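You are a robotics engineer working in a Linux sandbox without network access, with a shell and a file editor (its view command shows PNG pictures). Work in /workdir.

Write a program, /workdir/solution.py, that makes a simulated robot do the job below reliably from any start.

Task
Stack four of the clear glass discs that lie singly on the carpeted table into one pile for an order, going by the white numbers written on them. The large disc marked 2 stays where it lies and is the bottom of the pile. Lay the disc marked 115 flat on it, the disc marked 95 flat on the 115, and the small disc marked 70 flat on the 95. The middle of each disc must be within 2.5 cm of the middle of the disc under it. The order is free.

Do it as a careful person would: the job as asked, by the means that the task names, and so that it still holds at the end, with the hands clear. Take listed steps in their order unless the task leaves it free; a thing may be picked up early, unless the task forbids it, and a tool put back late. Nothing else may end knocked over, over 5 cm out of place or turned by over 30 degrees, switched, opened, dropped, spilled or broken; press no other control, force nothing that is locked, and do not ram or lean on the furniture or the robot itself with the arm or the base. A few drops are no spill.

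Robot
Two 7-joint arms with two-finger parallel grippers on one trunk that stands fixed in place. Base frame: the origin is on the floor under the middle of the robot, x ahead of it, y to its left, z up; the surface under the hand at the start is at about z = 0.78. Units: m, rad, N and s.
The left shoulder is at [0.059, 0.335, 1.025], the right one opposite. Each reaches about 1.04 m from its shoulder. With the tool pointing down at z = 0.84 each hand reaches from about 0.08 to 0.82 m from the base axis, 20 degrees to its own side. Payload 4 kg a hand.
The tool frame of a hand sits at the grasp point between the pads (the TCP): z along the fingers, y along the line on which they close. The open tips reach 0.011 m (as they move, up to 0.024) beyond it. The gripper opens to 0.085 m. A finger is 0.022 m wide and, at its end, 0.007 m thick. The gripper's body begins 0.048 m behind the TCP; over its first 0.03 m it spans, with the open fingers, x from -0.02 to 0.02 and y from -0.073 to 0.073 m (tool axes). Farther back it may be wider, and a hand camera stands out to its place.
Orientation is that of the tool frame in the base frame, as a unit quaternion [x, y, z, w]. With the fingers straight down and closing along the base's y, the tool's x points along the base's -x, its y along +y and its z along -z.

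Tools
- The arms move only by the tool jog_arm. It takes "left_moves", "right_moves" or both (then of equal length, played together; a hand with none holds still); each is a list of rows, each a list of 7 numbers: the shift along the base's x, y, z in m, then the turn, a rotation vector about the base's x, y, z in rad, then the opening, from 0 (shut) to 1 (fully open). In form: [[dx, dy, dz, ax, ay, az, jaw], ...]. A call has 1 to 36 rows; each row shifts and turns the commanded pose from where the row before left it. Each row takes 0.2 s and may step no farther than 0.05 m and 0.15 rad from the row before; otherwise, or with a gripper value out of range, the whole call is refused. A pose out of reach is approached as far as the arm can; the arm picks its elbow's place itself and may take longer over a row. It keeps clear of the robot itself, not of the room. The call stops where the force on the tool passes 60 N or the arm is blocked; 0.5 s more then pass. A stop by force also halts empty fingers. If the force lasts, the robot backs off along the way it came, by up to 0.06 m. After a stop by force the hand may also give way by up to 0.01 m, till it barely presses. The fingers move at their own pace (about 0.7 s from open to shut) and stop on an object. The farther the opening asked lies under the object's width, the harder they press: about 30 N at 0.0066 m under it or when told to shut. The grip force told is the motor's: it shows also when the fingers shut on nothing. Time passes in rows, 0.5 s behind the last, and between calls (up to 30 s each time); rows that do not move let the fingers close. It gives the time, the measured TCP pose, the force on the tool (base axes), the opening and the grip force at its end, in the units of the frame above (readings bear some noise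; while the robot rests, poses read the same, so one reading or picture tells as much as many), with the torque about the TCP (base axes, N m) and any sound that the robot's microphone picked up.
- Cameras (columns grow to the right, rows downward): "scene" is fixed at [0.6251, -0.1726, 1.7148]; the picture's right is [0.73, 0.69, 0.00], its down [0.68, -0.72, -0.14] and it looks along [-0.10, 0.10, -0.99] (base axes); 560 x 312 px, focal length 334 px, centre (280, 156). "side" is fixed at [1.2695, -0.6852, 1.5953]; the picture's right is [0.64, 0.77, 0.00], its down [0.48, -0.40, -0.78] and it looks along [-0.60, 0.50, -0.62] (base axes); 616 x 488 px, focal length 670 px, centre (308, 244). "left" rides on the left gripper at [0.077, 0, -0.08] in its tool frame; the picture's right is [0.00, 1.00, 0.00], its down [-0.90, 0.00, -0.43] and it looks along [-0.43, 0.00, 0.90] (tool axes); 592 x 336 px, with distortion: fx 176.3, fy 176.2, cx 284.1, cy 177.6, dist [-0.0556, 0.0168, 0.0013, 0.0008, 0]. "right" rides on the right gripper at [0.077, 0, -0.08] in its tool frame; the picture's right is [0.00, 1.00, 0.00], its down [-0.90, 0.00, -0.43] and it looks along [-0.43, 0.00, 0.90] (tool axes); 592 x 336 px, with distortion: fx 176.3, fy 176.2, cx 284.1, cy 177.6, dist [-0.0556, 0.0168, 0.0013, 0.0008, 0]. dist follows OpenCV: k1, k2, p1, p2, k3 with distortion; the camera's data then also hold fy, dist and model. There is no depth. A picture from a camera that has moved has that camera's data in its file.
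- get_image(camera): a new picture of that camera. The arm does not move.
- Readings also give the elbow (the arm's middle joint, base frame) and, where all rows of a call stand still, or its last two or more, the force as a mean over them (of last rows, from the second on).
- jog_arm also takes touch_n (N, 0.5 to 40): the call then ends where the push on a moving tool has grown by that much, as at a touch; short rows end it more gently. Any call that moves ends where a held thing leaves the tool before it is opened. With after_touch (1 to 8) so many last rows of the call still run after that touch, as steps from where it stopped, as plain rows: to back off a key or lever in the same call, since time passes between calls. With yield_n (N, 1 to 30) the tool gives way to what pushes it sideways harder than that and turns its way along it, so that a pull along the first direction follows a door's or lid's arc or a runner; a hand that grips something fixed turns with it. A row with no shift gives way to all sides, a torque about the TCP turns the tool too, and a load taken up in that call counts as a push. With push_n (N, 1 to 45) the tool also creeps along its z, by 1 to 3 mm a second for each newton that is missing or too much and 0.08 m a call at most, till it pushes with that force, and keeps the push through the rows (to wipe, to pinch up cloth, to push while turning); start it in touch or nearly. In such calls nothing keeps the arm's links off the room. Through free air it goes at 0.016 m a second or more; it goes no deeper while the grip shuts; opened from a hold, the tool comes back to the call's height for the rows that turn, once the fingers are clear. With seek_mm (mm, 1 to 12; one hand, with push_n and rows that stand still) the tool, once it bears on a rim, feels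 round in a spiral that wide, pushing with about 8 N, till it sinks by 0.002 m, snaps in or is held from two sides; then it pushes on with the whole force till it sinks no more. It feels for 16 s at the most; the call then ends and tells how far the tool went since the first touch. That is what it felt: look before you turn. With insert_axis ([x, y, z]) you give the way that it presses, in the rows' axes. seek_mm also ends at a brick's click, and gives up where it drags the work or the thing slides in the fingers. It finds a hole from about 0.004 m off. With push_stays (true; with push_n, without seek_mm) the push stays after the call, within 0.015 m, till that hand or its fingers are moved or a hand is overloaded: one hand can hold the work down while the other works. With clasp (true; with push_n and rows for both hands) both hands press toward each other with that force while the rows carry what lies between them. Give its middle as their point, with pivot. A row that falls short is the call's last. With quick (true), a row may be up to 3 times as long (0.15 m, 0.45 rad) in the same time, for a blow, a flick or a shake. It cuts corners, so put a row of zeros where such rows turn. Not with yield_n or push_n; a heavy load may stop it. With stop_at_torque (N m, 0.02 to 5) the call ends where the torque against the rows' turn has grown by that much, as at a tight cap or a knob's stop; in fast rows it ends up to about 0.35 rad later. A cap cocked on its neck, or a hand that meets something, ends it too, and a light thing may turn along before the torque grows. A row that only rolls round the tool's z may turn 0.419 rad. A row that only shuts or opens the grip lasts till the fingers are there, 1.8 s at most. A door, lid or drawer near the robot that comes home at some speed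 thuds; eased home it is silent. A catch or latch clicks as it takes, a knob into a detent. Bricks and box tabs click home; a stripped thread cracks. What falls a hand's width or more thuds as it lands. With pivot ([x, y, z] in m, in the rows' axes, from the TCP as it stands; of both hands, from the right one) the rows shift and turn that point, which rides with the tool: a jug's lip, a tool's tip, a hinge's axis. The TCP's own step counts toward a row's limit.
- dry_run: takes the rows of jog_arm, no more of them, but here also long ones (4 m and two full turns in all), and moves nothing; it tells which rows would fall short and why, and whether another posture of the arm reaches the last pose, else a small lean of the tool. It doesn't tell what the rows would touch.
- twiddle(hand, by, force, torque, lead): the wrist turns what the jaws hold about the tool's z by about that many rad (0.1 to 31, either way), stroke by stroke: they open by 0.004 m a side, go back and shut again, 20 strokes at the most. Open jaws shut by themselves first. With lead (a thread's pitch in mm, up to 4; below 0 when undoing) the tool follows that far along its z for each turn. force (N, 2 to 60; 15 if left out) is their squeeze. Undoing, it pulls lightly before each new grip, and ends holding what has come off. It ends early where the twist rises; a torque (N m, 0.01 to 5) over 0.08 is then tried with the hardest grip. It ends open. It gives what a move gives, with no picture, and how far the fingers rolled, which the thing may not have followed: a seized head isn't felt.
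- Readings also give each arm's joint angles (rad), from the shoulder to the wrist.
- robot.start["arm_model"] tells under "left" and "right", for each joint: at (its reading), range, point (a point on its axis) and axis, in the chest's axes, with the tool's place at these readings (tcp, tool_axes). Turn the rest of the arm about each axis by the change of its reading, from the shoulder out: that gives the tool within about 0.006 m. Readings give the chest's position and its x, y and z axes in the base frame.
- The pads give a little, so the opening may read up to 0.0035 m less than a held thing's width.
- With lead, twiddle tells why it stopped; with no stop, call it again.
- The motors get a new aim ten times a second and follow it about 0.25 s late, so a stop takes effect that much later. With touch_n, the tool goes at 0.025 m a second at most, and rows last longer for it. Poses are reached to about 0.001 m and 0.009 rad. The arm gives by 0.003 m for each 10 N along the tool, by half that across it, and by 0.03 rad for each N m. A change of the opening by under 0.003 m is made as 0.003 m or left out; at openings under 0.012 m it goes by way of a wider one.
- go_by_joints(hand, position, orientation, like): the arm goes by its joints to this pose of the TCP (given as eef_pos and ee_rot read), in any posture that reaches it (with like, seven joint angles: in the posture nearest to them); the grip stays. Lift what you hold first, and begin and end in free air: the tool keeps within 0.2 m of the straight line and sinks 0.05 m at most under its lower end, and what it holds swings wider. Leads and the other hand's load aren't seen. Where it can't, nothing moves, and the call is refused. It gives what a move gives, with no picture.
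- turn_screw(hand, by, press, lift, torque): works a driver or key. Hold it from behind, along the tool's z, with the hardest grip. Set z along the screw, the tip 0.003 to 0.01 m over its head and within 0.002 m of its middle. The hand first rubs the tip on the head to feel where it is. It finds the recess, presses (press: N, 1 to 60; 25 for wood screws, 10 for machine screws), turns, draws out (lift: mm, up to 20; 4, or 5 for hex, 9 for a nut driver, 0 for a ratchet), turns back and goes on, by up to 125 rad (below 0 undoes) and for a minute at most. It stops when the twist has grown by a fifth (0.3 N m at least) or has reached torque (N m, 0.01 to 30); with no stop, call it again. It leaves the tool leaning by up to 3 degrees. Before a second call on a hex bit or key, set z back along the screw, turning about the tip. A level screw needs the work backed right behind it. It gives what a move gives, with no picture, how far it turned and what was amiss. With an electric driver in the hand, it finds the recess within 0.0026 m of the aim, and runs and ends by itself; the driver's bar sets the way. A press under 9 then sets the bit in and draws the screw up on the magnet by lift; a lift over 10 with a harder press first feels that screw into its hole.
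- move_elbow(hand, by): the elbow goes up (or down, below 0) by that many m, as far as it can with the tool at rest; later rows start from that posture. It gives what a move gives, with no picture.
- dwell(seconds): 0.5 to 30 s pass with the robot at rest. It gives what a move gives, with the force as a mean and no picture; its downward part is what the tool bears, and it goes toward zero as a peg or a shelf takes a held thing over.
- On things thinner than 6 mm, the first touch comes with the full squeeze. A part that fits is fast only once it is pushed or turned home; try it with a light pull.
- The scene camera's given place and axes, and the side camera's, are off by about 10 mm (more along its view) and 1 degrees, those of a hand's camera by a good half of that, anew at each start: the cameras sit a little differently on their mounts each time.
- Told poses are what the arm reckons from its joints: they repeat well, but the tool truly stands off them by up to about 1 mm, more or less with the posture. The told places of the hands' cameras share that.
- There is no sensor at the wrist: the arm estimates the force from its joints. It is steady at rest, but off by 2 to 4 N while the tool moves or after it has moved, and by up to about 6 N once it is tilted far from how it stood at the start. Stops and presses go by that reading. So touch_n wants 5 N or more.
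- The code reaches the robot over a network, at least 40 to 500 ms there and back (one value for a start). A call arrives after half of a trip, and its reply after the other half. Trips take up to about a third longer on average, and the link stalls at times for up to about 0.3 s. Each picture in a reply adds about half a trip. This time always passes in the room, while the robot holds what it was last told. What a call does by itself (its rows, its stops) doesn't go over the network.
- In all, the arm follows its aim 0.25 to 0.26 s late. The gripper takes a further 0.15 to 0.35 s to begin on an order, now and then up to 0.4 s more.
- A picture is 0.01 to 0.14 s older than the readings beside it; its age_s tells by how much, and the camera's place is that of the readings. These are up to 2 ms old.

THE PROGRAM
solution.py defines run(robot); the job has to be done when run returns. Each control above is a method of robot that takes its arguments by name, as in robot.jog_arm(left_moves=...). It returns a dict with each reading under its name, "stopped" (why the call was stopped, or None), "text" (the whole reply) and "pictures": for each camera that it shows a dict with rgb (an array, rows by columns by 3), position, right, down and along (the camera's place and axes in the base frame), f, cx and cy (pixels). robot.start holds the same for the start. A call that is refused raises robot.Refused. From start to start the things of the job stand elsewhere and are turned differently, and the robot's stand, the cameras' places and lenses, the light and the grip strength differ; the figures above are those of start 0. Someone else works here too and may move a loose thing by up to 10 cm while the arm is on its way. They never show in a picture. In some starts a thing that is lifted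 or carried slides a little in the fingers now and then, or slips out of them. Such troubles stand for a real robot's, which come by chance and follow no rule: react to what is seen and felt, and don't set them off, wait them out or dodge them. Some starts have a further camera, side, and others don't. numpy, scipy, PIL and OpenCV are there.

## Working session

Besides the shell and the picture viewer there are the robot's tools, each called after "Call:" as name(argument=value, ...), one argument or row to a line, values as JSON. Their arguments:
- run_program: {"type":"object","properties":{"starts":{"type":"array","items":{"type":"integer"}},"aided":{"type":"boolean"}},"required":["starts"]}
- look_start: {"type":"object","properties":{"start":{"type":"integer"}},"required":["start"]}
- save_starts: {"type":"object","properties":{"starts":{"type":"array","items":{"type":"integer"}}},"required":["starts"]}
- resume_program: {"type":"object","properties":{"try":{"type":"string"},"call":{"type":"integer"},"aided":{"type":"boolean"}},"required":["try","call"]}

Start 0 reads:
time_s: 0.0
left_eef_pos: [0.5057, 0.1985, 0.9686]
left_ee_rot: [0.0, 1.0, 0.0, 0.001]
left_force: [0.0, 0.0, 0.0]
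left_wrist_torque: [0.0, 0.0, 0.0]
left_opening: 0.0851
left_grip_force: 0.1
left_joint angles: [-0.11, 0.511, -0.611, 1.539, 0.307, 1.187, 2.585]
left_elbow: [0.261, 0.359, 1.3939]
right_eef_pos: [0.4545, -0.299, 1.0448]
right_ee_rot: [0.001, 1.0, 0.001, 0.001]
right_force: [0.0, 0.0, 0.0]
right_wrist_torque: [0.0, 0.0, 0.0]
right_opening: 0.0851
right_grip_force: 0.1
right_joint angles: [-0.796, 0.648, -1.518, 1.587, 0.648, 1.525, 2.398]
right_elbow: [0.226, -0.5158, 1.3639]
chest position: [-0.0001, 0.0003, 1.0247]
chest axes: [[1.0, -0.0002, 0.0], [0.0002, 1.0, 0.0], [0.0, 0.0, 1.0]]
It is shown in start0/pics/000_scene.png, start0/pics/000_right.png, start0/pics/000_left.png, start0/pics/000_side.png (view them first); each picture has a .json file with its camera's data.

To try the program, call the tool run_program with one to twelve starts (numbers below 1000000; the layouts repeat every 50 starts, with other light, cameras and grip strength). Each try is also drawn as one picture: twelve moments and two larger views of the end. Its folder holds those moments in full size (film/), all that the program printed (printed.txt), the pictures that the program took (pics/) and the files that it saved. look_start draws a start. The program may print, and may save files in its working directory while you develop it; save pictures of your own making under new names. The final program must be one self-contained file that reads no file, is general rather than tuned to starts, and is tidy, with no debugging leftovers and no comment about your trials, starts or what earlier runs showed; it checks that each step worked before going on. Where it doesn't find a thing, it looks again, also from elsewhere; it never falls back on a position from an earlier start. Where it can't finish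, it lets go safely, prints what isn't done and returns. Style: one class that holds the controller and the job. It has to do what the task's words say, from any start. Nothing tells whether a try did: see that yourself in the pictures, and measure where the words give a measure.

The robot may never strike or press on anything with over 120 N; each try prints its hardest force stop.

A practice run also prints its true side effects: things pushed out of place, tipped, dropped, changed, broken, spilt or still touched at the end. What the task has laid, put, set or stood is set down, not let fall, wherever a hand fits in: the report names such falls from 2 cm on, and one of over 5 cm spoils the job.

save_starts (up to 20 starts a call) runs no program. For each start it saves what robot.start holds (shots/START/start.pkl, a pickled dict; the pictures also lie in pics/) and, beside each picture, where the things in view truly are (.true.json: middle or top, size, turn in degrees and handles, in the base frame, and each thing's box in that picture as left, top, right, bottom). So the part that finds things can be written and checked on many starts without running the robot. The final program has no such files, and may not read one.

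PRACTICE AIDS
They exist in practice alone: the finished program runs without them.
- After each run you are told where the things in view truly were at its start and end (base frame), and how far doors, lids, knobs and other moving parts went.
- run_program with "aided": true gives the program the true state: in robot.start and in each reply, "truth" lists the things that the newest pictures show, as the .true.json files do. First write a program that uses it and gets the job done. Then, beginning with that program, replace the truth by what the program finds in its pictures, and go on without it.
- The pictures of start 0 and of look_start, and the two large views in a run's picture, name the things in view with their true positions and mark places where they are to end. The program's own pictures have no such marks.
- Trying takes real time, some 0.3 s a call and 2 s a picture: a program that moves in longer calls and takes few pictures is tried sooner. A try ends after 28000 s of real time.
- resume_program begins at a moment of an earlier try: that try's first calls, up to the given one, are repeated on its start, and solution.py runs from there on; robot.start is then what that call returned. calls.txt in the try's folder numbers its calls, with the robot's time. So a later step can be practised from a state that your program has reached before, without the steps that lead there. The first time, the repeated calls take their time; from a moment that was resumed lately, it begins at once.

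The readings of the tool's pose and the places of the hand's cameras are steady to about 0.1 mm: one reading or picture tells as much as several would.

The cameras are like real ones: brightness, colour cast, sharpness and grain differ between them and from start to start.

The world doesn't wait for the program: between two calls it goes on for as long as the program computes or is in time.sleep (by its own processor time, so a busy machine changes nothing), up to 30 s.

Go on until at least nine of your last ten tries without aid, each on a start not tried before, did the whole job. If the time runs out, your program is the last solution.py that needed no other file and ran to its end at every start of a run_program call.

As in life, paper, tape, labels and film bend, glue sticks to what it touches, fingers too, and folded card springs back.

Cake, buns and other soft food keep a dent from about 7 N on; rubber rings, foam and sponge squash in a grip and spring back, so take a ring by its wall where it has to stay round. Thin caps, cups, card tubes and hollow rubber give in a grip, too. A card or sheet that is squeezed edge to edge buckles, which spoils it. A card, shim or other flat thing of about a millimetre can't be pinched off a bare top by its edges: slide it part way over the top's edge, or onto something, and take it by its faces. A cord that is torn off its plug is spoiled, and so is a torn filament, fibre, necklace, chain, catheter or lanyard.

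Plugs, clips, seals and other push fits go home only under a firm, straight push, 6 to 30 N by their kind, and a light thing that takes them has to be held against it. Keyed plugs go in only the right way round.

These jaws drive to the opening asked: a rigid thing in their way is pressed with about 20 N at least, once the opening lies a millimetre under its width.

```bash
cd /workdir; ls -laR . | head -50; cat start0/pics/*.json; nproc; free -g; python3 -V; pip list 2>/dev/null
```

```text
.:
total 16
drwxr-xr-x  4 agent agent 4096 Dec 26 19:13 .
drwxr-xr-x 22 root  root  4096 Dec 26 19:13 ..
drwxr-xr-x  2 agent agent 4096 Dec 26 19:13 pics
drwxr-xr-x  3 agent agent 4096 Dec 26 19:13 start0

./pics:
total 8
drwxr-xr-x 2 agent agent 4096 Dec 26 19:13 .
drwxr-xr-x 4 agent agent 4096 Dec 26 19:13 ..

./start0:
total 12
drwxr-xr-x 3 agent agent 4096 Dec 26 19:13 .
drwxr-xr-x 4 agent agent 4096 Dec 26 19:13 ..
drwxr-xr-x 2 agent agent 4096 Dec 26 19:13 pics

./start0/pics:
total 1408
drwxr-xr-x 2 agent agent   4096 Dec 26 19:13 .
drwxr-xr-x 3 agent agent   4096 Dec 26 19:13 ..
-rw-r--r-- 1 agent agent    270 Jan  1  1970 000_left.json
-rw-r--r-- 1 agent agent 294170 Jan  1  1970 000_left.png
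-rw-r--r-- 1 agent agent    273 Jan  1  1970 000_right.json
-rw-r--r-- 1 agent agent 297795 Jan  1  1970 000_right.png
-rw-r--r-- 1 agent agent    198 Jan  1  1970 000_scene.json
-rw-r--r-- 1 agent agent 274821 Jan  1  1970 000_scene.png
-rw-r--r-- 1 agent agent    198 Jan  1  1970 000_side.json
-rw-r--r-- 1 agent agent 544071 Jan  1  1970 000_side.png
{"position": [0.4287, 0.1988, 1.0485], "right": [-0.0018, 1.0, 0.0003], "down": [0.9023, 0.0015, 0.431], "along": [0.431, 0.001, -0.9023], "f": 176.3, "cx": 284.1, "cy": 177.6, "fy": 176.2, "dist": [-0.0556, 0.0168, 0.0013, 0.0008, 0], "model": "radial", "age_s": 0.031}{"position": [0.3773, -0.2989, 1.1245], "right": [-0.0005, 1.0, 0.0017], "down": [0.902, -0.0003, 0.4316], "along": [0.4316, 0.0017, -0.902], "f": 176.3, "cx": 284.1, "cy": 177.6, "fy": 176.2, "dist": [-0.0556, 0.0168, 0.0013, 0.0008, 0], "model": "radial", "age_s": 0.044}{"position": [0.6251, -0.1726, 1.7148], "right": [0.7256, 0.6881, 0.0], "down": [0.6813, -0.7185, -0.1398], "along": [-0.0962, 0.1015, -0.9902], "f": 333.9, "cx": 280.0, "cy": 156.0, "age_s": 0.032}{"position": [1.2695, -0.6852, 1.5953], "right": [0.6355, 0.7721, 0.0], "down": [0.4803, -0.3954, -0.7829], "along": [-0.6045, 0.4976, -0.6221], "f": 670.4, "cx": 308.0, "cy": 244.0, "age_s": 0.046}2
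               total        used        free      shared  buff/cache   available
Mem:               3           0           3           0           0           3
Swap:              0           0           0
Python 3.13.15
```

View /workdir/start0/pics/000_scene.png

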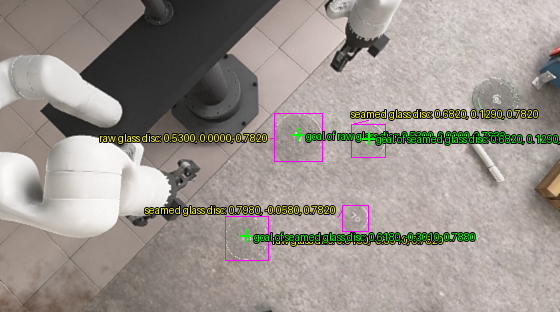

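View /workdir/start0/pics/000_side.png

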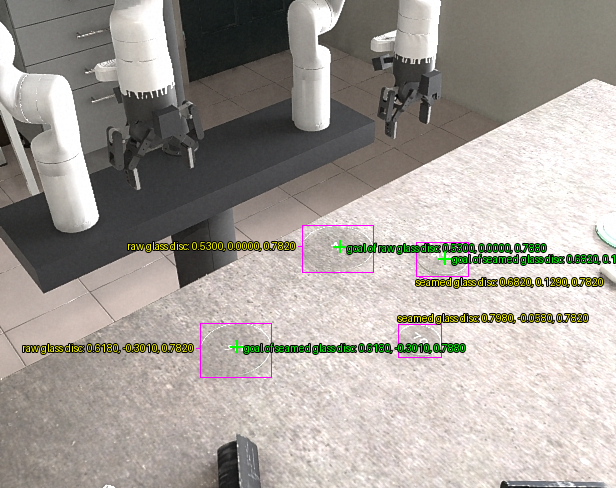

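View /workdir/start0/pics/000_left.png

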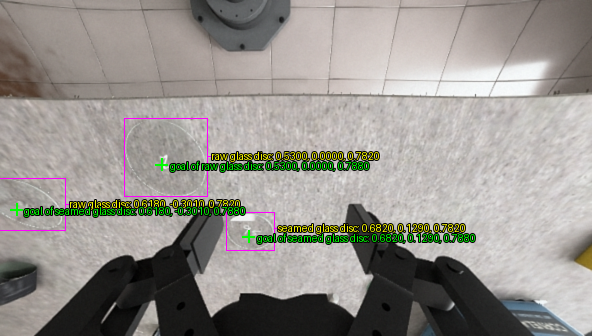

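View /workdir/start0/pics/000_right.png

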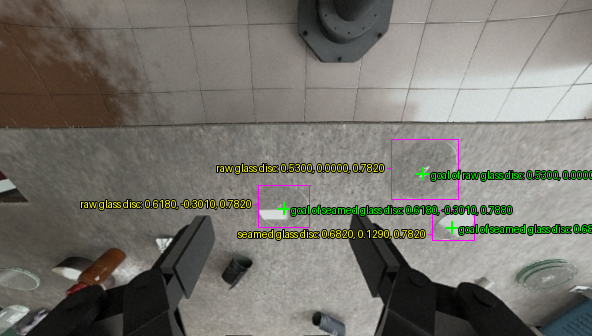

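Call:
save_starts(
  starts=[0,1,2,3,4,5,6,7,8,9,10,11,12,13,14,15,16,17,18,19],
)

```text
shots/0: start.pkl, pics/000_scene.true.json, pics/000_right.true.json, pics/000_left.true.json, pics/000_side.true.json
shots/1: start.pkl, pics/000_scene.true.json, pics/000_right.true.json, pics/000_left.true.json, pics/000_side.true.json
shots/2: start.pkl, pics/000_scene.true.json, pics/000_right.true.json, pics/000_left.true.json, pics/000_side.true.json
shots/3: start.pkl, pics/000_scene.true.json, pics/000_right.true.json, pics/000_left.true.json, pics/000_side.true.json
shots/4: start.pkl, pics/000_scene.true.json, pics/000_right.true.json, pics/000_left.true.json, pics/000_side.true.json
shots/5: start.pkl, pics/000_scene.true.json, pics/000_right.true.json, pics/000_left.true.json, pics/000_side.true.json
shots/6: start.pkl, pics/000_scene.true.json, pics/000_right.true.json, pics/000_left.true.json, pics/000_side.true.json
shots/7: start.pkl, pics/000_scene.true.json, pics/000_right.true.json, pics/000_left.true.json, pics/000_side.true.json
shots/8: start.pkl, pics/000_scene.true.json, pics/000_right.true.json, pics/000_left.true.json, pics/000_side.true.json
shots/9: start.pkl, pics/000_scene.true.json, pics/000_right.true.json, pics/000_left.true.json, pics/000_side.true.json
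shots/10: start.pkl, pics/000_scene.true.json, pics/000_right.true.json, pics/000_left.true.json, pics/000_side.true.json
shots/11: start.pkl, pics/000_scene.true.json, pics/000_right.true.json, pics/000_left.true.json, pics/000_side.true.json
shots/12: start.pkl, pics/000_scene.true.json, pics/000_right.true.json, pics/000_left.true.json, pics/000_side.true.json
shots/13: start.pkl, pics/000_scene.true.json, pics/000_right.true.json, pics/000_left.true.json, pics/000_side.true.json
shots/14: start.pkl, pics/000_scene.true.json, pics/000_right.true.json, pics/000_left.true.json, pics/000_side.true.json
shots/15: start.pkl, pics/000_scene.true.json, pics/000_right.true.json, pics/000_left.true.json, pics/000_side.true.json
shots/16: start.pkl, pics/000_scene.true.json, pics/000_right.true.json, pics/000_left.true.json, pics/000_side.true.json
shots/17: start.pkl, pics/000_scene.true.json, pics/000_right.true.json, pics/000_left.true.json, pics/000_side.true.json
shots/18: start.pkl, pics/000_scene.true.json, pics/000_right.true.json, pics/000_left.true.json, pics/000_side.true.json
shots/19: start.pkl, pics/000_scene.true.json, pics/000_right.true.json, pics/000_left.true.json, pics/000_side.true.json
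```

```bash
cd /workdir; ls -R shots/0 shots/1; for f in shots/0/pics/*.true.json; do echo $f; cat $f; echo; done; python3 -c "
import pickle
s=pickle.load(open('shots/0/start.pkl','rb'))
for k,v in s.items():
    if k=='pictures':
        for c,p in v.items(): print(c,{a:(b if a!='rgb' else b.shape) for a,b in p.items()})
    else: print(k,repr(v))
"; python3 -c "
import cv2,scipy,numpy,PIL;print(cv2.__version__,scipy.__version__,numpy.__version__,PIL.__version__)"; python3 -c "import torch"; python3 -c "import sklearn"; python3 -c "import matplotlib"; which gcc g++ cc; fc-list | head; find / -name "*.ttf" 2>/dev/null | head
```

```text
shots/0:
pics
start.pkl

shots/0/pics:
000_left.json
000_left.png
000_left.true.json
000_right.json
000_right.png
000_right.true.json
000_scene.json
000_scene.png
000_scene.true.json
000_side.json
000_side.png
000_side.true.json

shots/1:
pics
start.pkl

shots/1/pics:
000_left.json
000_left.png
000_left.true.json
000_right.json
000_right.png
000_right.true.json
000_scene.json
000_scene.png
000_scene.true.json
000_side.json
000_side.png
000_side.true.json
shots/0/pics/000_left.true.json
{"time_s": 0.0, "things": [{"name": "raw glass disc", "centre": [0.618, -0.301, 0.782], "size": [0.115, 0.115, 0.005], "yaw": -134.0, "tilt": 0, "foot_top_z": [0.78, 0.785], "box": [-20, 178, 65, 230]}, {"name": "raw glass disc", "centre": [0.53, 0.0, 0.782], "size": [0.136, 0.136, 0.005], "yaw": -90.0, "tilt": 0, "foot_top_z": [0.78, 0.785], "box": [124, 118, 207, 196]}, {"name": "seamed glass disc", "centre": [0.682, 0.129, 0.782], "size": [0.095, 0.095, 0.005], "yaw": 64.0, "tilt": 0, "foot_top_z": [0.78, 0.785], "box": [226, 212, 274, 250]}, {"name": "seamed glass disc", "centre": [0.798, -0.058, 0.782], "size": [0.07, 0.07, 0.005], "yaw": 0.0, "tilt":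 0, "foot_top_z": [0.78, 0.785]}]}
shots/0/pics/000_right.true.json
{"time_s": 0.0, "things": [{"name": "raw glass disc", "centre": [0.618, -0.301, 0.782], "size": [0.115, 0.115, 0.005], "yaw": -134.0, "tilt": 0, "foot_top_z": [0.78, 0.785], "box": [258, 185, 309, 227]}, {"name": "raw glass disc", "centre": [0.53, 0.0, 0.782], "size": [0.136, 0.136, 0.005], "yaw": -90.0, "tilt": 0, "foot_top_z": [0.78, 0.785], "box": [391, 139, 458, 199]}, {"name": "seamed glass disc", "centre": [0.682, 0.129, 0.782], "size": [0.095, 0.095, 0.005], "yaw": 64.0, "tilt": 0, "foot_top_z": [0.78, 0.785], "box": [432, 210, 474, 240]}, {"name": "seamed glass disc", "centre": [0.798, -0.058, 0.782], "size": [0.07, 0.07, 0.005], "yaw": 0.0, "tilt": 0, "foot_top_z": [0.78, 0.785]}]}
shots/0/pics/000_scene.true.json
{"time_s": 0.0, "things": [{"name": "raw glass disc", "centre": [0.618, -0.301, 0.782], "size": [0.115, 0.115, 0.005], "yaw": -134.0, "tilt": 0, "foot_top_z": [0.78, 0.785], "box": [225, 216, 268, 260]}, {"name": "raw glass disc", "centre": [0.53, 0.0, 0.782], "size": [0.136, 0.136, 0.005], "yaw": -90.0, "tilt": 0, "foot_top_z": [0.78, 0.785], "box": [274, 113, 322, 161]}, {"name": "seamed glass disc", "centre": [0.682, 0.129, 0.782], "size": [0.095, 0.095, 0.005], "yaw": 64.0, "tilt": 0, "foot_top_z": [0.78, 0.785], "box": [351, 124, 385, 157]}, {"name": "seamed glass disc", "centre": [0.798, -0.058, 0.782], "size": [0.07, 0.07, 0.005], "yaw": 0.0, "tilt": 0, "foot_top_z": [0.78, 0.785], "box": [342, 205, 368, 231]}]}
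shots/0/pics/000_side.true.json
{"time_s": 0.0, "things": [{"name": "raw glass disc", "centre": [0.618, -0.301, 0.782], "size": [0.115, 0.115, 0.005], "yaw": -134.0, "tilt": 0, "foot_top_z": [0.78, 0.785], "box": [200, 323, 271, 377]}, {"name": "raw glass disc", "centre": [0.53, 0.0, 0.782], "size": [0.136, 0.136, 0.005], "yaw": -90.0, "tilt": 0, "foot_top_z": [0.78, 0.785], "box": [302, 225, 373, 272]}, {"name": "seamed glass disc", "centre": [0.682, 0.129, 0.782], "size": [0.095, 0.095, 0.005], "yaw": 64.0, "tilt": 0, "foot_top_z": [0.78, 0.785], "box": [416, 242, 468, 276]}, {"name": "seamed glass disc", "centre": [0.798, -0.058, 0.782], "size": [0.07, 0.07, 0.005], "yaw": 0.0, "tilt": 0, "foot_top_z": [0.78, 0.785], "box": [398, 324, 441, 357]}]}
stopped None
text 'time_s: 0.0\nleft_eef_pos: [0.5057, 0.1985, 0.9686]\nleft_ee_rot: [0.0, 1.0, 0.0, 0.001]\nleft_force: [0.0, 0.0, 0.0]\nleft_wrist_torque: [0.0, 0.0, 0.0]\nleft_opening: 0.0851\nleft_grip_force: 0.1\nleft_joint angles: [-0.11, 0.511, -0.611, 1.539, 0.307, 1.187, 2.585]\nleft_elbow: [0.261, 0.359, 1.3939]\nright_eef_pos: [0.4545, -0.299, 1.0448]\nright_ee_rot: [0.001, 1.0, 0.001, 0.001]\nright_force: [0.0, 0.0, 0.0]\nright_wrist_torque: [0.0, 0.0, 0.0]\nright_opening: 0.0851\nright_grip_force: 0.1\nright_joint angles: [-0.796, 0.648, -1.518, 1.587, 0.648, 1.525, 2.398]\nright_elbow: [0.226, -0.5158, 1.3639]\nchest position: [-0.0001, 0.0003, 1.0247]\nchest axes: [[1.0, -0.0002, 0.0], [0.0002, 1.0, 0.0], [0.0, 0.0, 1.0]]'
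time_s 0.0
left_eef_pos [0.5057, 0.1985, 0.9686]
left_ee_rot [0.0, 1.0, 0.0, 0.001]
left_force [0.0, 0.0, 0.0]
left_wrist_torque [0.0, 0.0, 0.0]
left_opening 0.0851
left_grip_force 0.1
left_joint angles [-0.11, 0.511, -0.611, 1.539, 0.307, 1.187, 2.585]
left_elbow [0.261, 0.359, 1.3939]
right_eef_pos [0.4545, -0.299, 1.0448]
right_ee_rot [0.001, 1.0, 0.001, 0.001]
right_force [0.0, 0.0, 0.0]
right_wrist_torque [0.0, 0.0, 0.0]
right_opening 0.0851
right_grip_force 0.1
right_joint angles [-0.796, 0.648, -1.518, 1.587, 0.648, 1.525, 2.398]
right_elbow [0.226, -0.5158, 1.3639]
chest position [-0.0001, 0.0003, 1.0247]
chest axes [[1.0, -0.0002, 0.0], [0.0002, 1.0, 0.0], [0.0, 0.0, 1.0]]
scene {'position': array([ 0.6251, -0.1726,  1.7148]), 'right': array([0.7256, 0.6881, 0.    ]), 'down': array([ 0.6813, -0.7185, -0.1398]), 'along': array([-0.0962,  0.1015, -0.9902]), 'f': 333.9, 'cx': 280.0, 'cy': 156.0, 'age_s': 0.032, 'rgb': (312, 560, 3)}
right {'position': array([ 0.3773, -0.2989,  1.1245]), 'right': array([-5.0e-04,  1.0e+00,  1.7e-03]), 'down': array([ 9.020e-01, -3.000e-04,  4.316e-01]), 'along': array([ 0.4316,  0.0017, -0.902 ]), 'f': 176.3, 'cx': 284.1, 'cy': 177.6, 'fy': 176.2, 'dist': array([-0.0556,  0.0168,  0.0013,  0.0008,  0.    ]), 'model': 'radial', 'age_s': 0.044, 'rgb': (336, 592, 3)}
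left {'position': array([0.4287, 0.1988, 1.0485]), 'right': array([-1.8e-03,  1.0e+00,  3.0e-04]), 'down': array([0.9023, 0.0015, 0.431 ]), 'along': array([ 0.431 ,  0.001 , -0.9023]), 'f': 176.3, 'cx': 284.1, 'cy': 177.6, 'fy': 176.2, 'dist': array([-0.0556,  0.0168,  0.0013,  0.0008,  0.    ]), 'model': 'radial', 'age_s': 0.031, 'rgb': (336, 592, 3)}
side {'position': array([ 1.2695, -0.6852,  1.5953]), 'right': array([0.6355, 0.7721, 0.    ]), 'down': array([ 0.4803, -0.3954, -0.7829]), 'along': array([-0.6045,  0.4976, -0.6221]), 'f': 670.4, 'cx': 308.0, 'cy': 244.0, 'age_s': 0.046, 'rgb': (488, 616, 3)}
arm_model {'left': {'at': [-0.11013, 0.51051, -0.61121, 1.54008, 0.30718, 1.18735, 2.58536], 'range': [[-3.05433, 3.05433], [-2.19911, 2.19911], [-3.05433, 3.05433], [0.03491, 2.53073], [-3.05433, 3.05433], [-2.04204, 2.04204], [-3.05433, 3.05433]], 'point': [[0.06, 0.33, -0.1284], [0.0594, 0.3353, 0.0], [0.1609, 0.353, 0.1836], [0.2605, 0.3587, 0.3689], [0.4221, 0.2511, 0.2929], [0.5054, 0.199, 0.2534], [0.5055, 0.1988, 0.0859]], 'axis': [[0.0, 0.0, -1.0], [-0.1099, 0.9939, 0.0], [0.4857, 0.0537, 0.8725], [0.4076, 0.869, -0.2804], [0.7879, -0.4899, -0.3731], [0.5282, 0.8492, 0.0002], [0.0011, -0.0004, -1.0]], 'slides': [False, False, False, False, False, False, False], 'tcp': [0.5057, 0.1987, -0.0561], 'tool_axes': [[-1.0, 0.0002, -0.0011], [0.0002, 1.0, -0.0004], [0.0011, -0.0004, -1.0]]}, 'right': {'at': [-0.79552, 0.64839, -1.51879, 1.58563, 0.64822, 1.52524, 2.39756], 'range': [[-3.05433, 3.05433], [-2.19911, 2.19911], [-3.05433, 3.05433], [0.03491, 2.53073], [-3.05433, 3.05433], [-2.04204, 2.04204], [-3.05433, 3.05433]], 'point': [[0.06, -0.33, -0.1284], [0.0562, -0.3338, 0.0], [0.1405, -0.429, 0.1677], [0.2261, -0.5158, 0.3392], [0.3762, -0.3712, 0.3341], [0.454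, -0.2994, 0.3295], [0.4542, -0.2991, 0.162]], 'axis': [[0.0, 0.0, 1.0], [0.7143, 0.6999, 0.0], [-0.4226, 0.4313, -0.7971], [-0.52, 0.6049, 0.603], [-0.7359, -0.6757, 0.0432], [-0.6763, 0.7366, -0.0002], [-0.0018, -0.0014, 1.0]], 'slides': [False, False, False, False, False, False, False], 'tcp': [0.4545, -0.2989, 0.02], 'tool_axes': [[-1.0, 0.0012, -0.0018], [0.0012, 1.0, 0.0014], [0.0018, 0.0014, -1.0]]}}
4.12.0 1.16.1 2.3.5 12.3.0
  File "<string>", line 1, in <module>
    import torch
ModuleNotFoundError: No module named 'torch'
Traceback (most recent call last):
  File "<string>", line 1, in <module>
    import sklearn
ModuleNotFoundError: No module named 'sklearn'
Traceback (most recent call last):
  File "<string>", line 1, in <module>
    import matplotlib
ModuleNotFoundError: No module named 'matplotlib'
which: no gcc in (/usr/local/sbin:/usr/local/bin:/usr/sbin:/usr/bin:/sbin:/bin)
which: no g++ in (/usr/local/sbin:/usr/local/bin:/usr/sbin:/usr/bin:/sbin:/bin)
which: no cc in (/usr/local/sbin:/usr/local/bin:/usr/sbin:/usr/bin:/sbin:/bin)
bash: fc-list: command not found
```

```bash
cd /workdir; cat > mont.py <<'E'
import cv2,sys,numpy as np
def mont(files,out,cols=2,s=1.0):
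    ims=[cv2.imread(f) if isinstance(f,str) else f for f in files]
    ims=[cv2.resize(i,None,fx=s,fy=s,interpolation=cv2.INTER_CUBIC) for i in ims]
    h=max(i.shape[0] for i in ims);w=max(i.shape[1] for i in ims)
    rows=(len(ims)+cols-1)//cols
    o=np.zeros((rows*h,cols*w,3),np.uint8)
    for k,i in enumerate(ims):
        if i.ndim==2:i=cv2.cvtColor(i,cv2.COLOR_GRAY2BGR)
        o[k//cols*h:k//cols*h+i.shape[0],k%cols*w:k%cols*w+i.shape[1]]=i
    cv2.imwrite(out,o)
if __name__=='__main__':
    mont(sys.argv[4:],sys.argv[1],int(sys.argv[2]),float(sys.argv[3]))
E
mkdir -p v; python3 mont.py v/a.png 2 1.7 shots/0/pics/000_{scene,side,left,right}.png
python3 - <<'E'
import json,glob,pickle
for s in range(20):
    th={}
    for f in glob.glob(f'shots/{s}/pics/*.true.json'):
        for t in json.load(open(f))['things']:
            th[tuple(t['centre'])]=t
    st=pickle.load(open(f'shots/{s}/start.pkl','rb'))
    print(s,st['left_eef_pos'],st['right_eef_pos'],st['chest position'],{c:(p['rgb'].shape[:2],p['f']) for c,p in st['pictures'].items()})
    for t in sorted(th.values(),key=lambda t:-t['size'][0]): print('   ',t['name'],t['centre'],t['size'],t['yaw'],t['foot_top_z'])
E
```

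```text
0 [0.5057, 0.1985, 0.9686] [0.4545, -0.299, 1.0448] [-0.0001, 0.0003, 1.0247] {'scene': ((312, 560), 333.9), 'right': ((336, 592), 176.3), 'left': ((336, 592), 176.3), 'side': ((488, 616), 670.4)}
    raw glass disc [0.53, 0.0, 0.782] [0.136, 0.136, 0.005] -90.0 [0.78, 0.785]
    raw glass disc [0.618, -0.301, 0.782] [0.115, 0.115, 0.005] -134.0 [0.78, 0.785]
    seamed glass disc [0.682, 0.129, 0.782] [0.095, 0.095, 0.005] 64.0 [0.78, 0.785]
    seamed glass disc [0.798, -0.058, 0.782] [0.07, 0.07, 0.005] 0.0 [0.78, 0.785]
1 [0.5098, 0.188, 1.0395] [0.4649, -0.2816, 1.0455] [0.0, 0.0001, 1.0248] {'scene': ((312, 560), 299.5), 'right': ((336, 592), 176.3), 'left': ((336, 592), 176.3), 'side': ((488, 616), 670.4)}
    raw glass disc [0.587, -0.034, 0.782] [0.136, 0.136, 0.005] 60.0 [0.78, 0.785]
    raw glass disc [0.631, -0.284, 0.782] [0.115, 0.115, 0.005] -32.0 [0.78, 0.785]
    seamed glass disc [0.574, 0.157, 0.782] [0.095, 0.095, 0.005] -178.0 [0.78, 0.785]
    seamed glass disc [0.875, -0.085, 0.782] [0.07, 0.07, 0.005] -96.0 [0.78, 0.785]
2 [0.4215, 0.1833, 1.0684] [0.5178, -0.1638, 0.9673] [0.0001, -0.0001, 1.0248] {'scene': ((312, 560), 354.4), 'right': ((336, 592), 176.3), 'left': ((336, 592), 176.3), 'side': ((488, 616), 670.4)}Traceback (most recent call last):
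  File "<stdin>", line 9, in <module>
  File "<stdin>", line 9, in <lambda>
KeyError: 'size'
```

View /workdir/v/a.png

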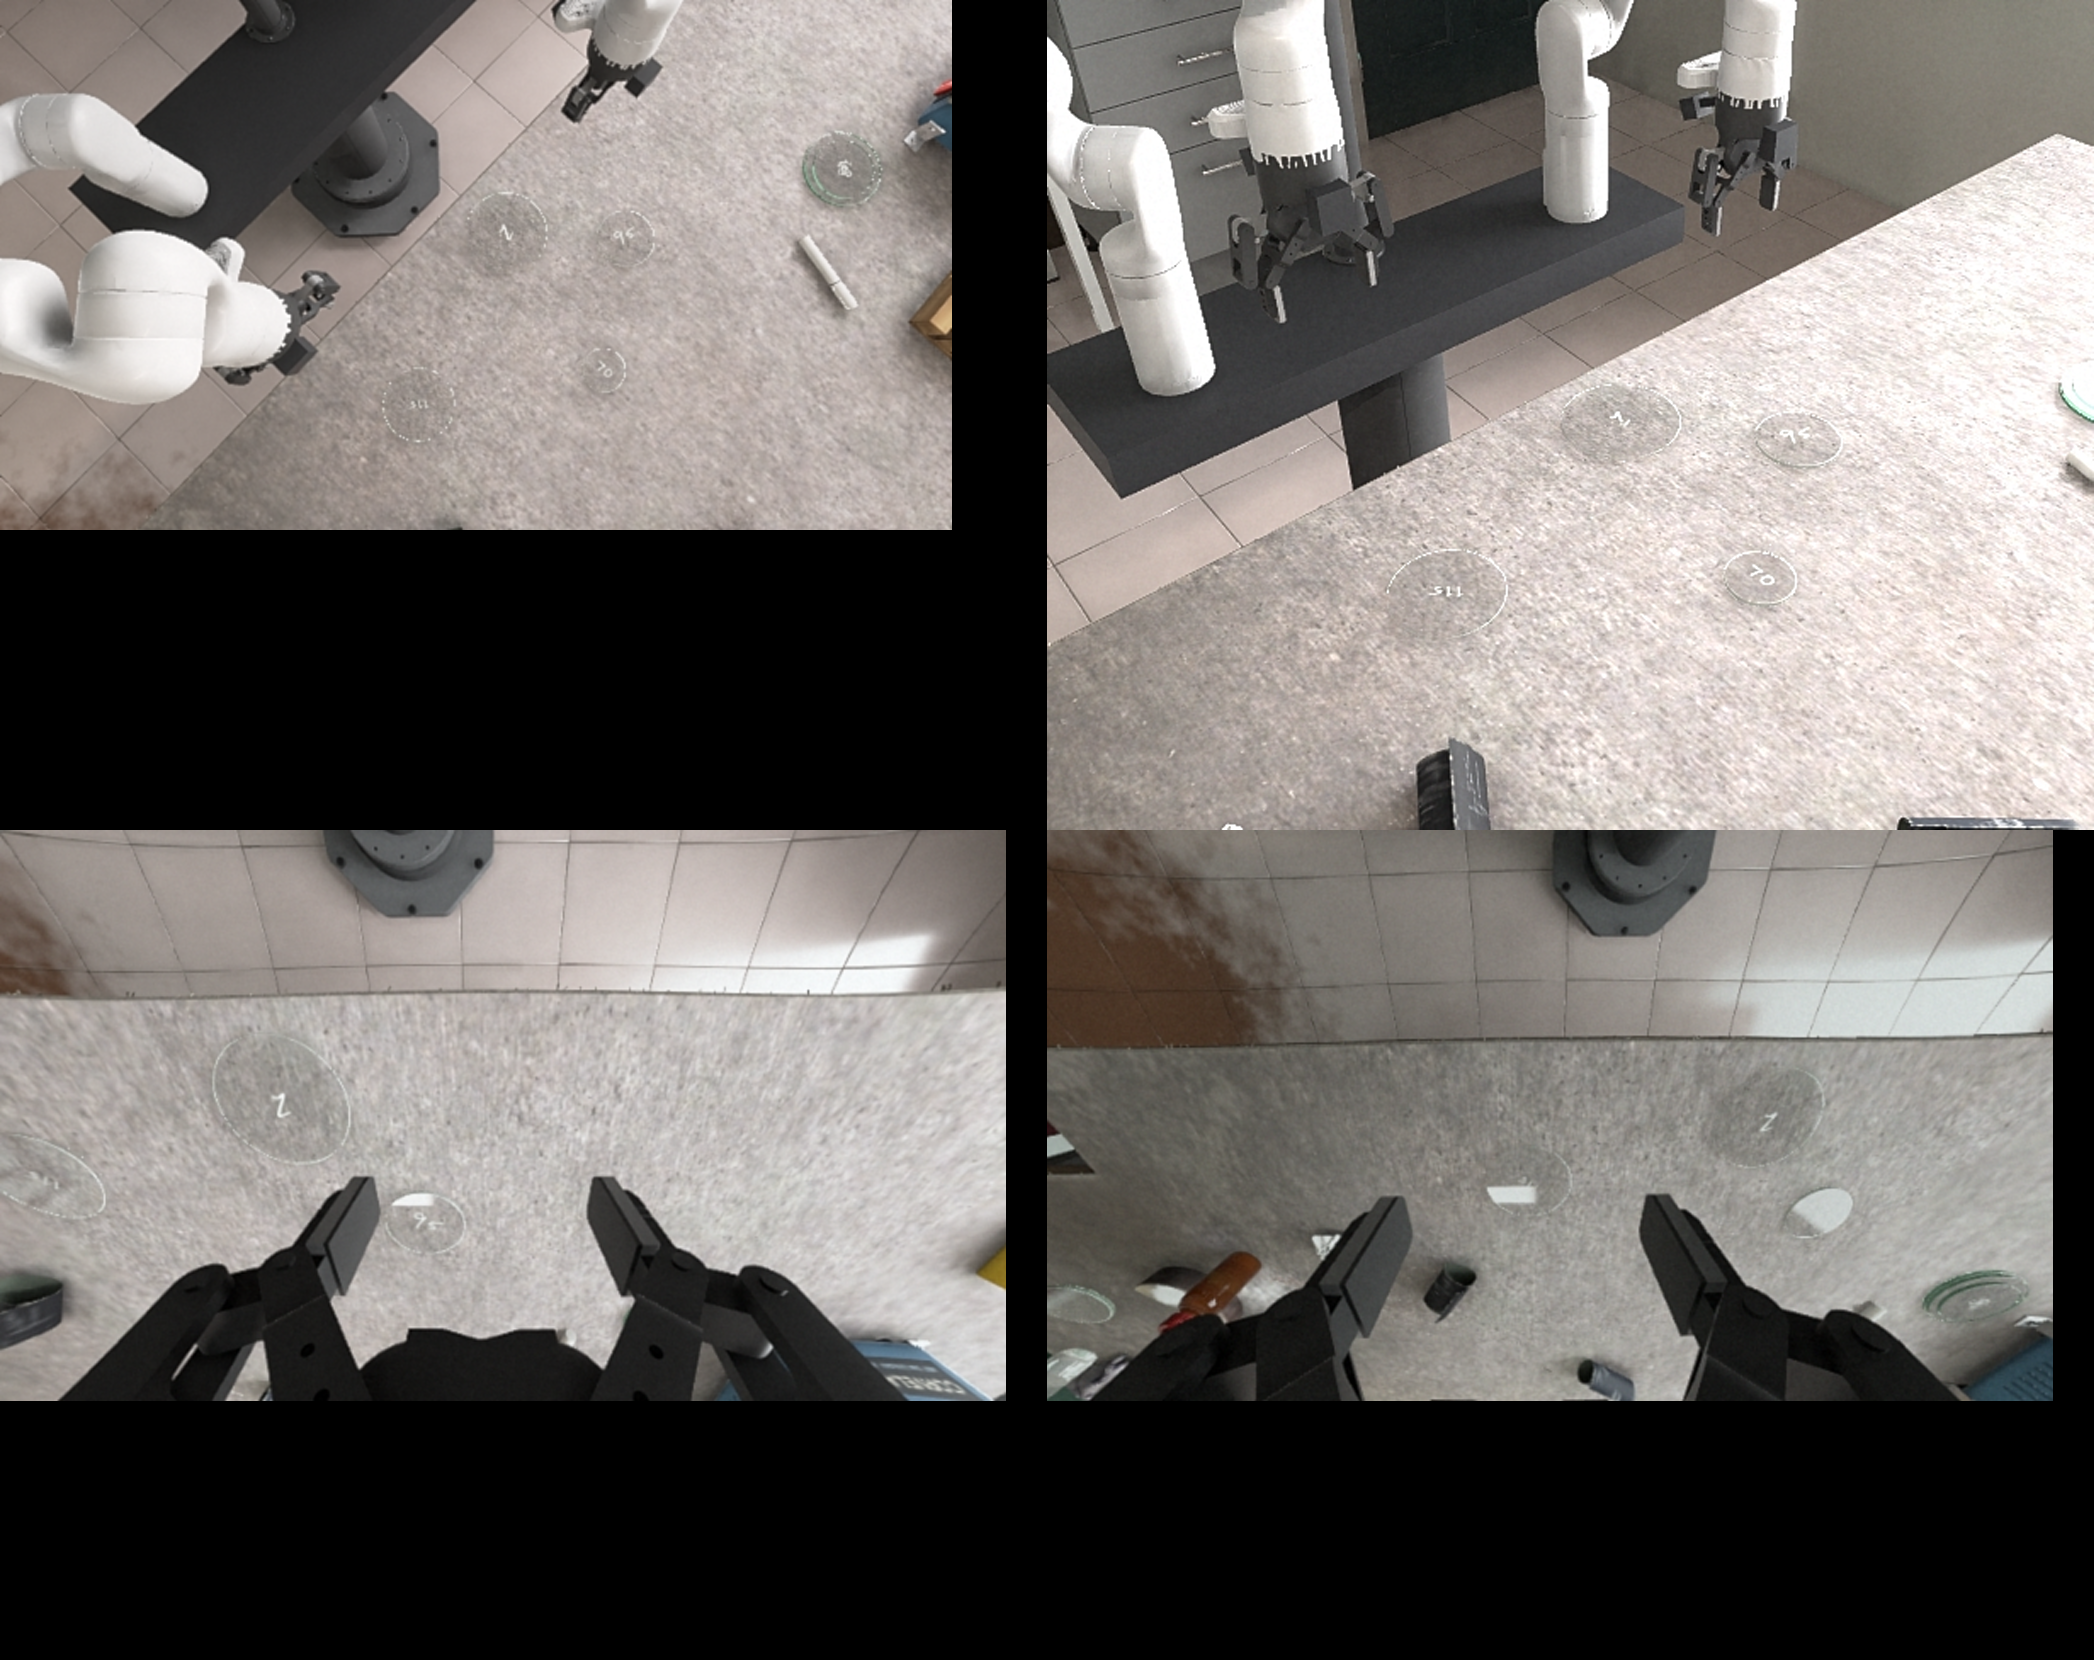

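Call:
save_starts(
  starts=[20,21,22,23,24,25,26,27,28,29],
)

```text
shots/20: start.pkl, pics/000_scene.true.json, pics/000_right.true.json, pics/000_left.true.json, pics/000_side.true.json
shots/21: start.pkl, pics/000_scene.true.json, pics/000_right.true.json, pics/000_left.true.json, pics/000_side.true.json
shots/22: start.pkl, pics/000_scene.true.json, pics/000_right.true.json, pics/000_left.true.json, pics/000_side.true.json
shots/23: start.pkl, pics/000_scene.true.json, pics/000_right.true.json, pics/000_left.true.json, pics/000_side.true.json
shots/24: start.pkl, pics/000_scene.true.json, pics/000_right.true.json, pics/000_left.true.json, pics/000_side.true.json
shots/25: start.pkl, pics/000_scene.true.json, pics/000_right.true.json, pics/000_left.true.json, pics/000_side.true.json
shots/26: start.pkl, pics/000_scene.true.json, pics/000_right.true.json, pics/000_left.true.json, pics/000_side.true.json
shots/27: start.pkl, pics/000_scene.true.json, pics/000_right.true.json, pics/000_left.true.json, pics/000_side.true.json
shots/28: start.pkl, pics/000_scene.true.json, pics/000_right.true.json, pics/000_left.true.json, pics/000_side.true.json
shots/29: start.pkl, pics/000_scene.true.json, pics/000_right.true.json, pics/000_left.true.json, pics/000_side.true.json
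```

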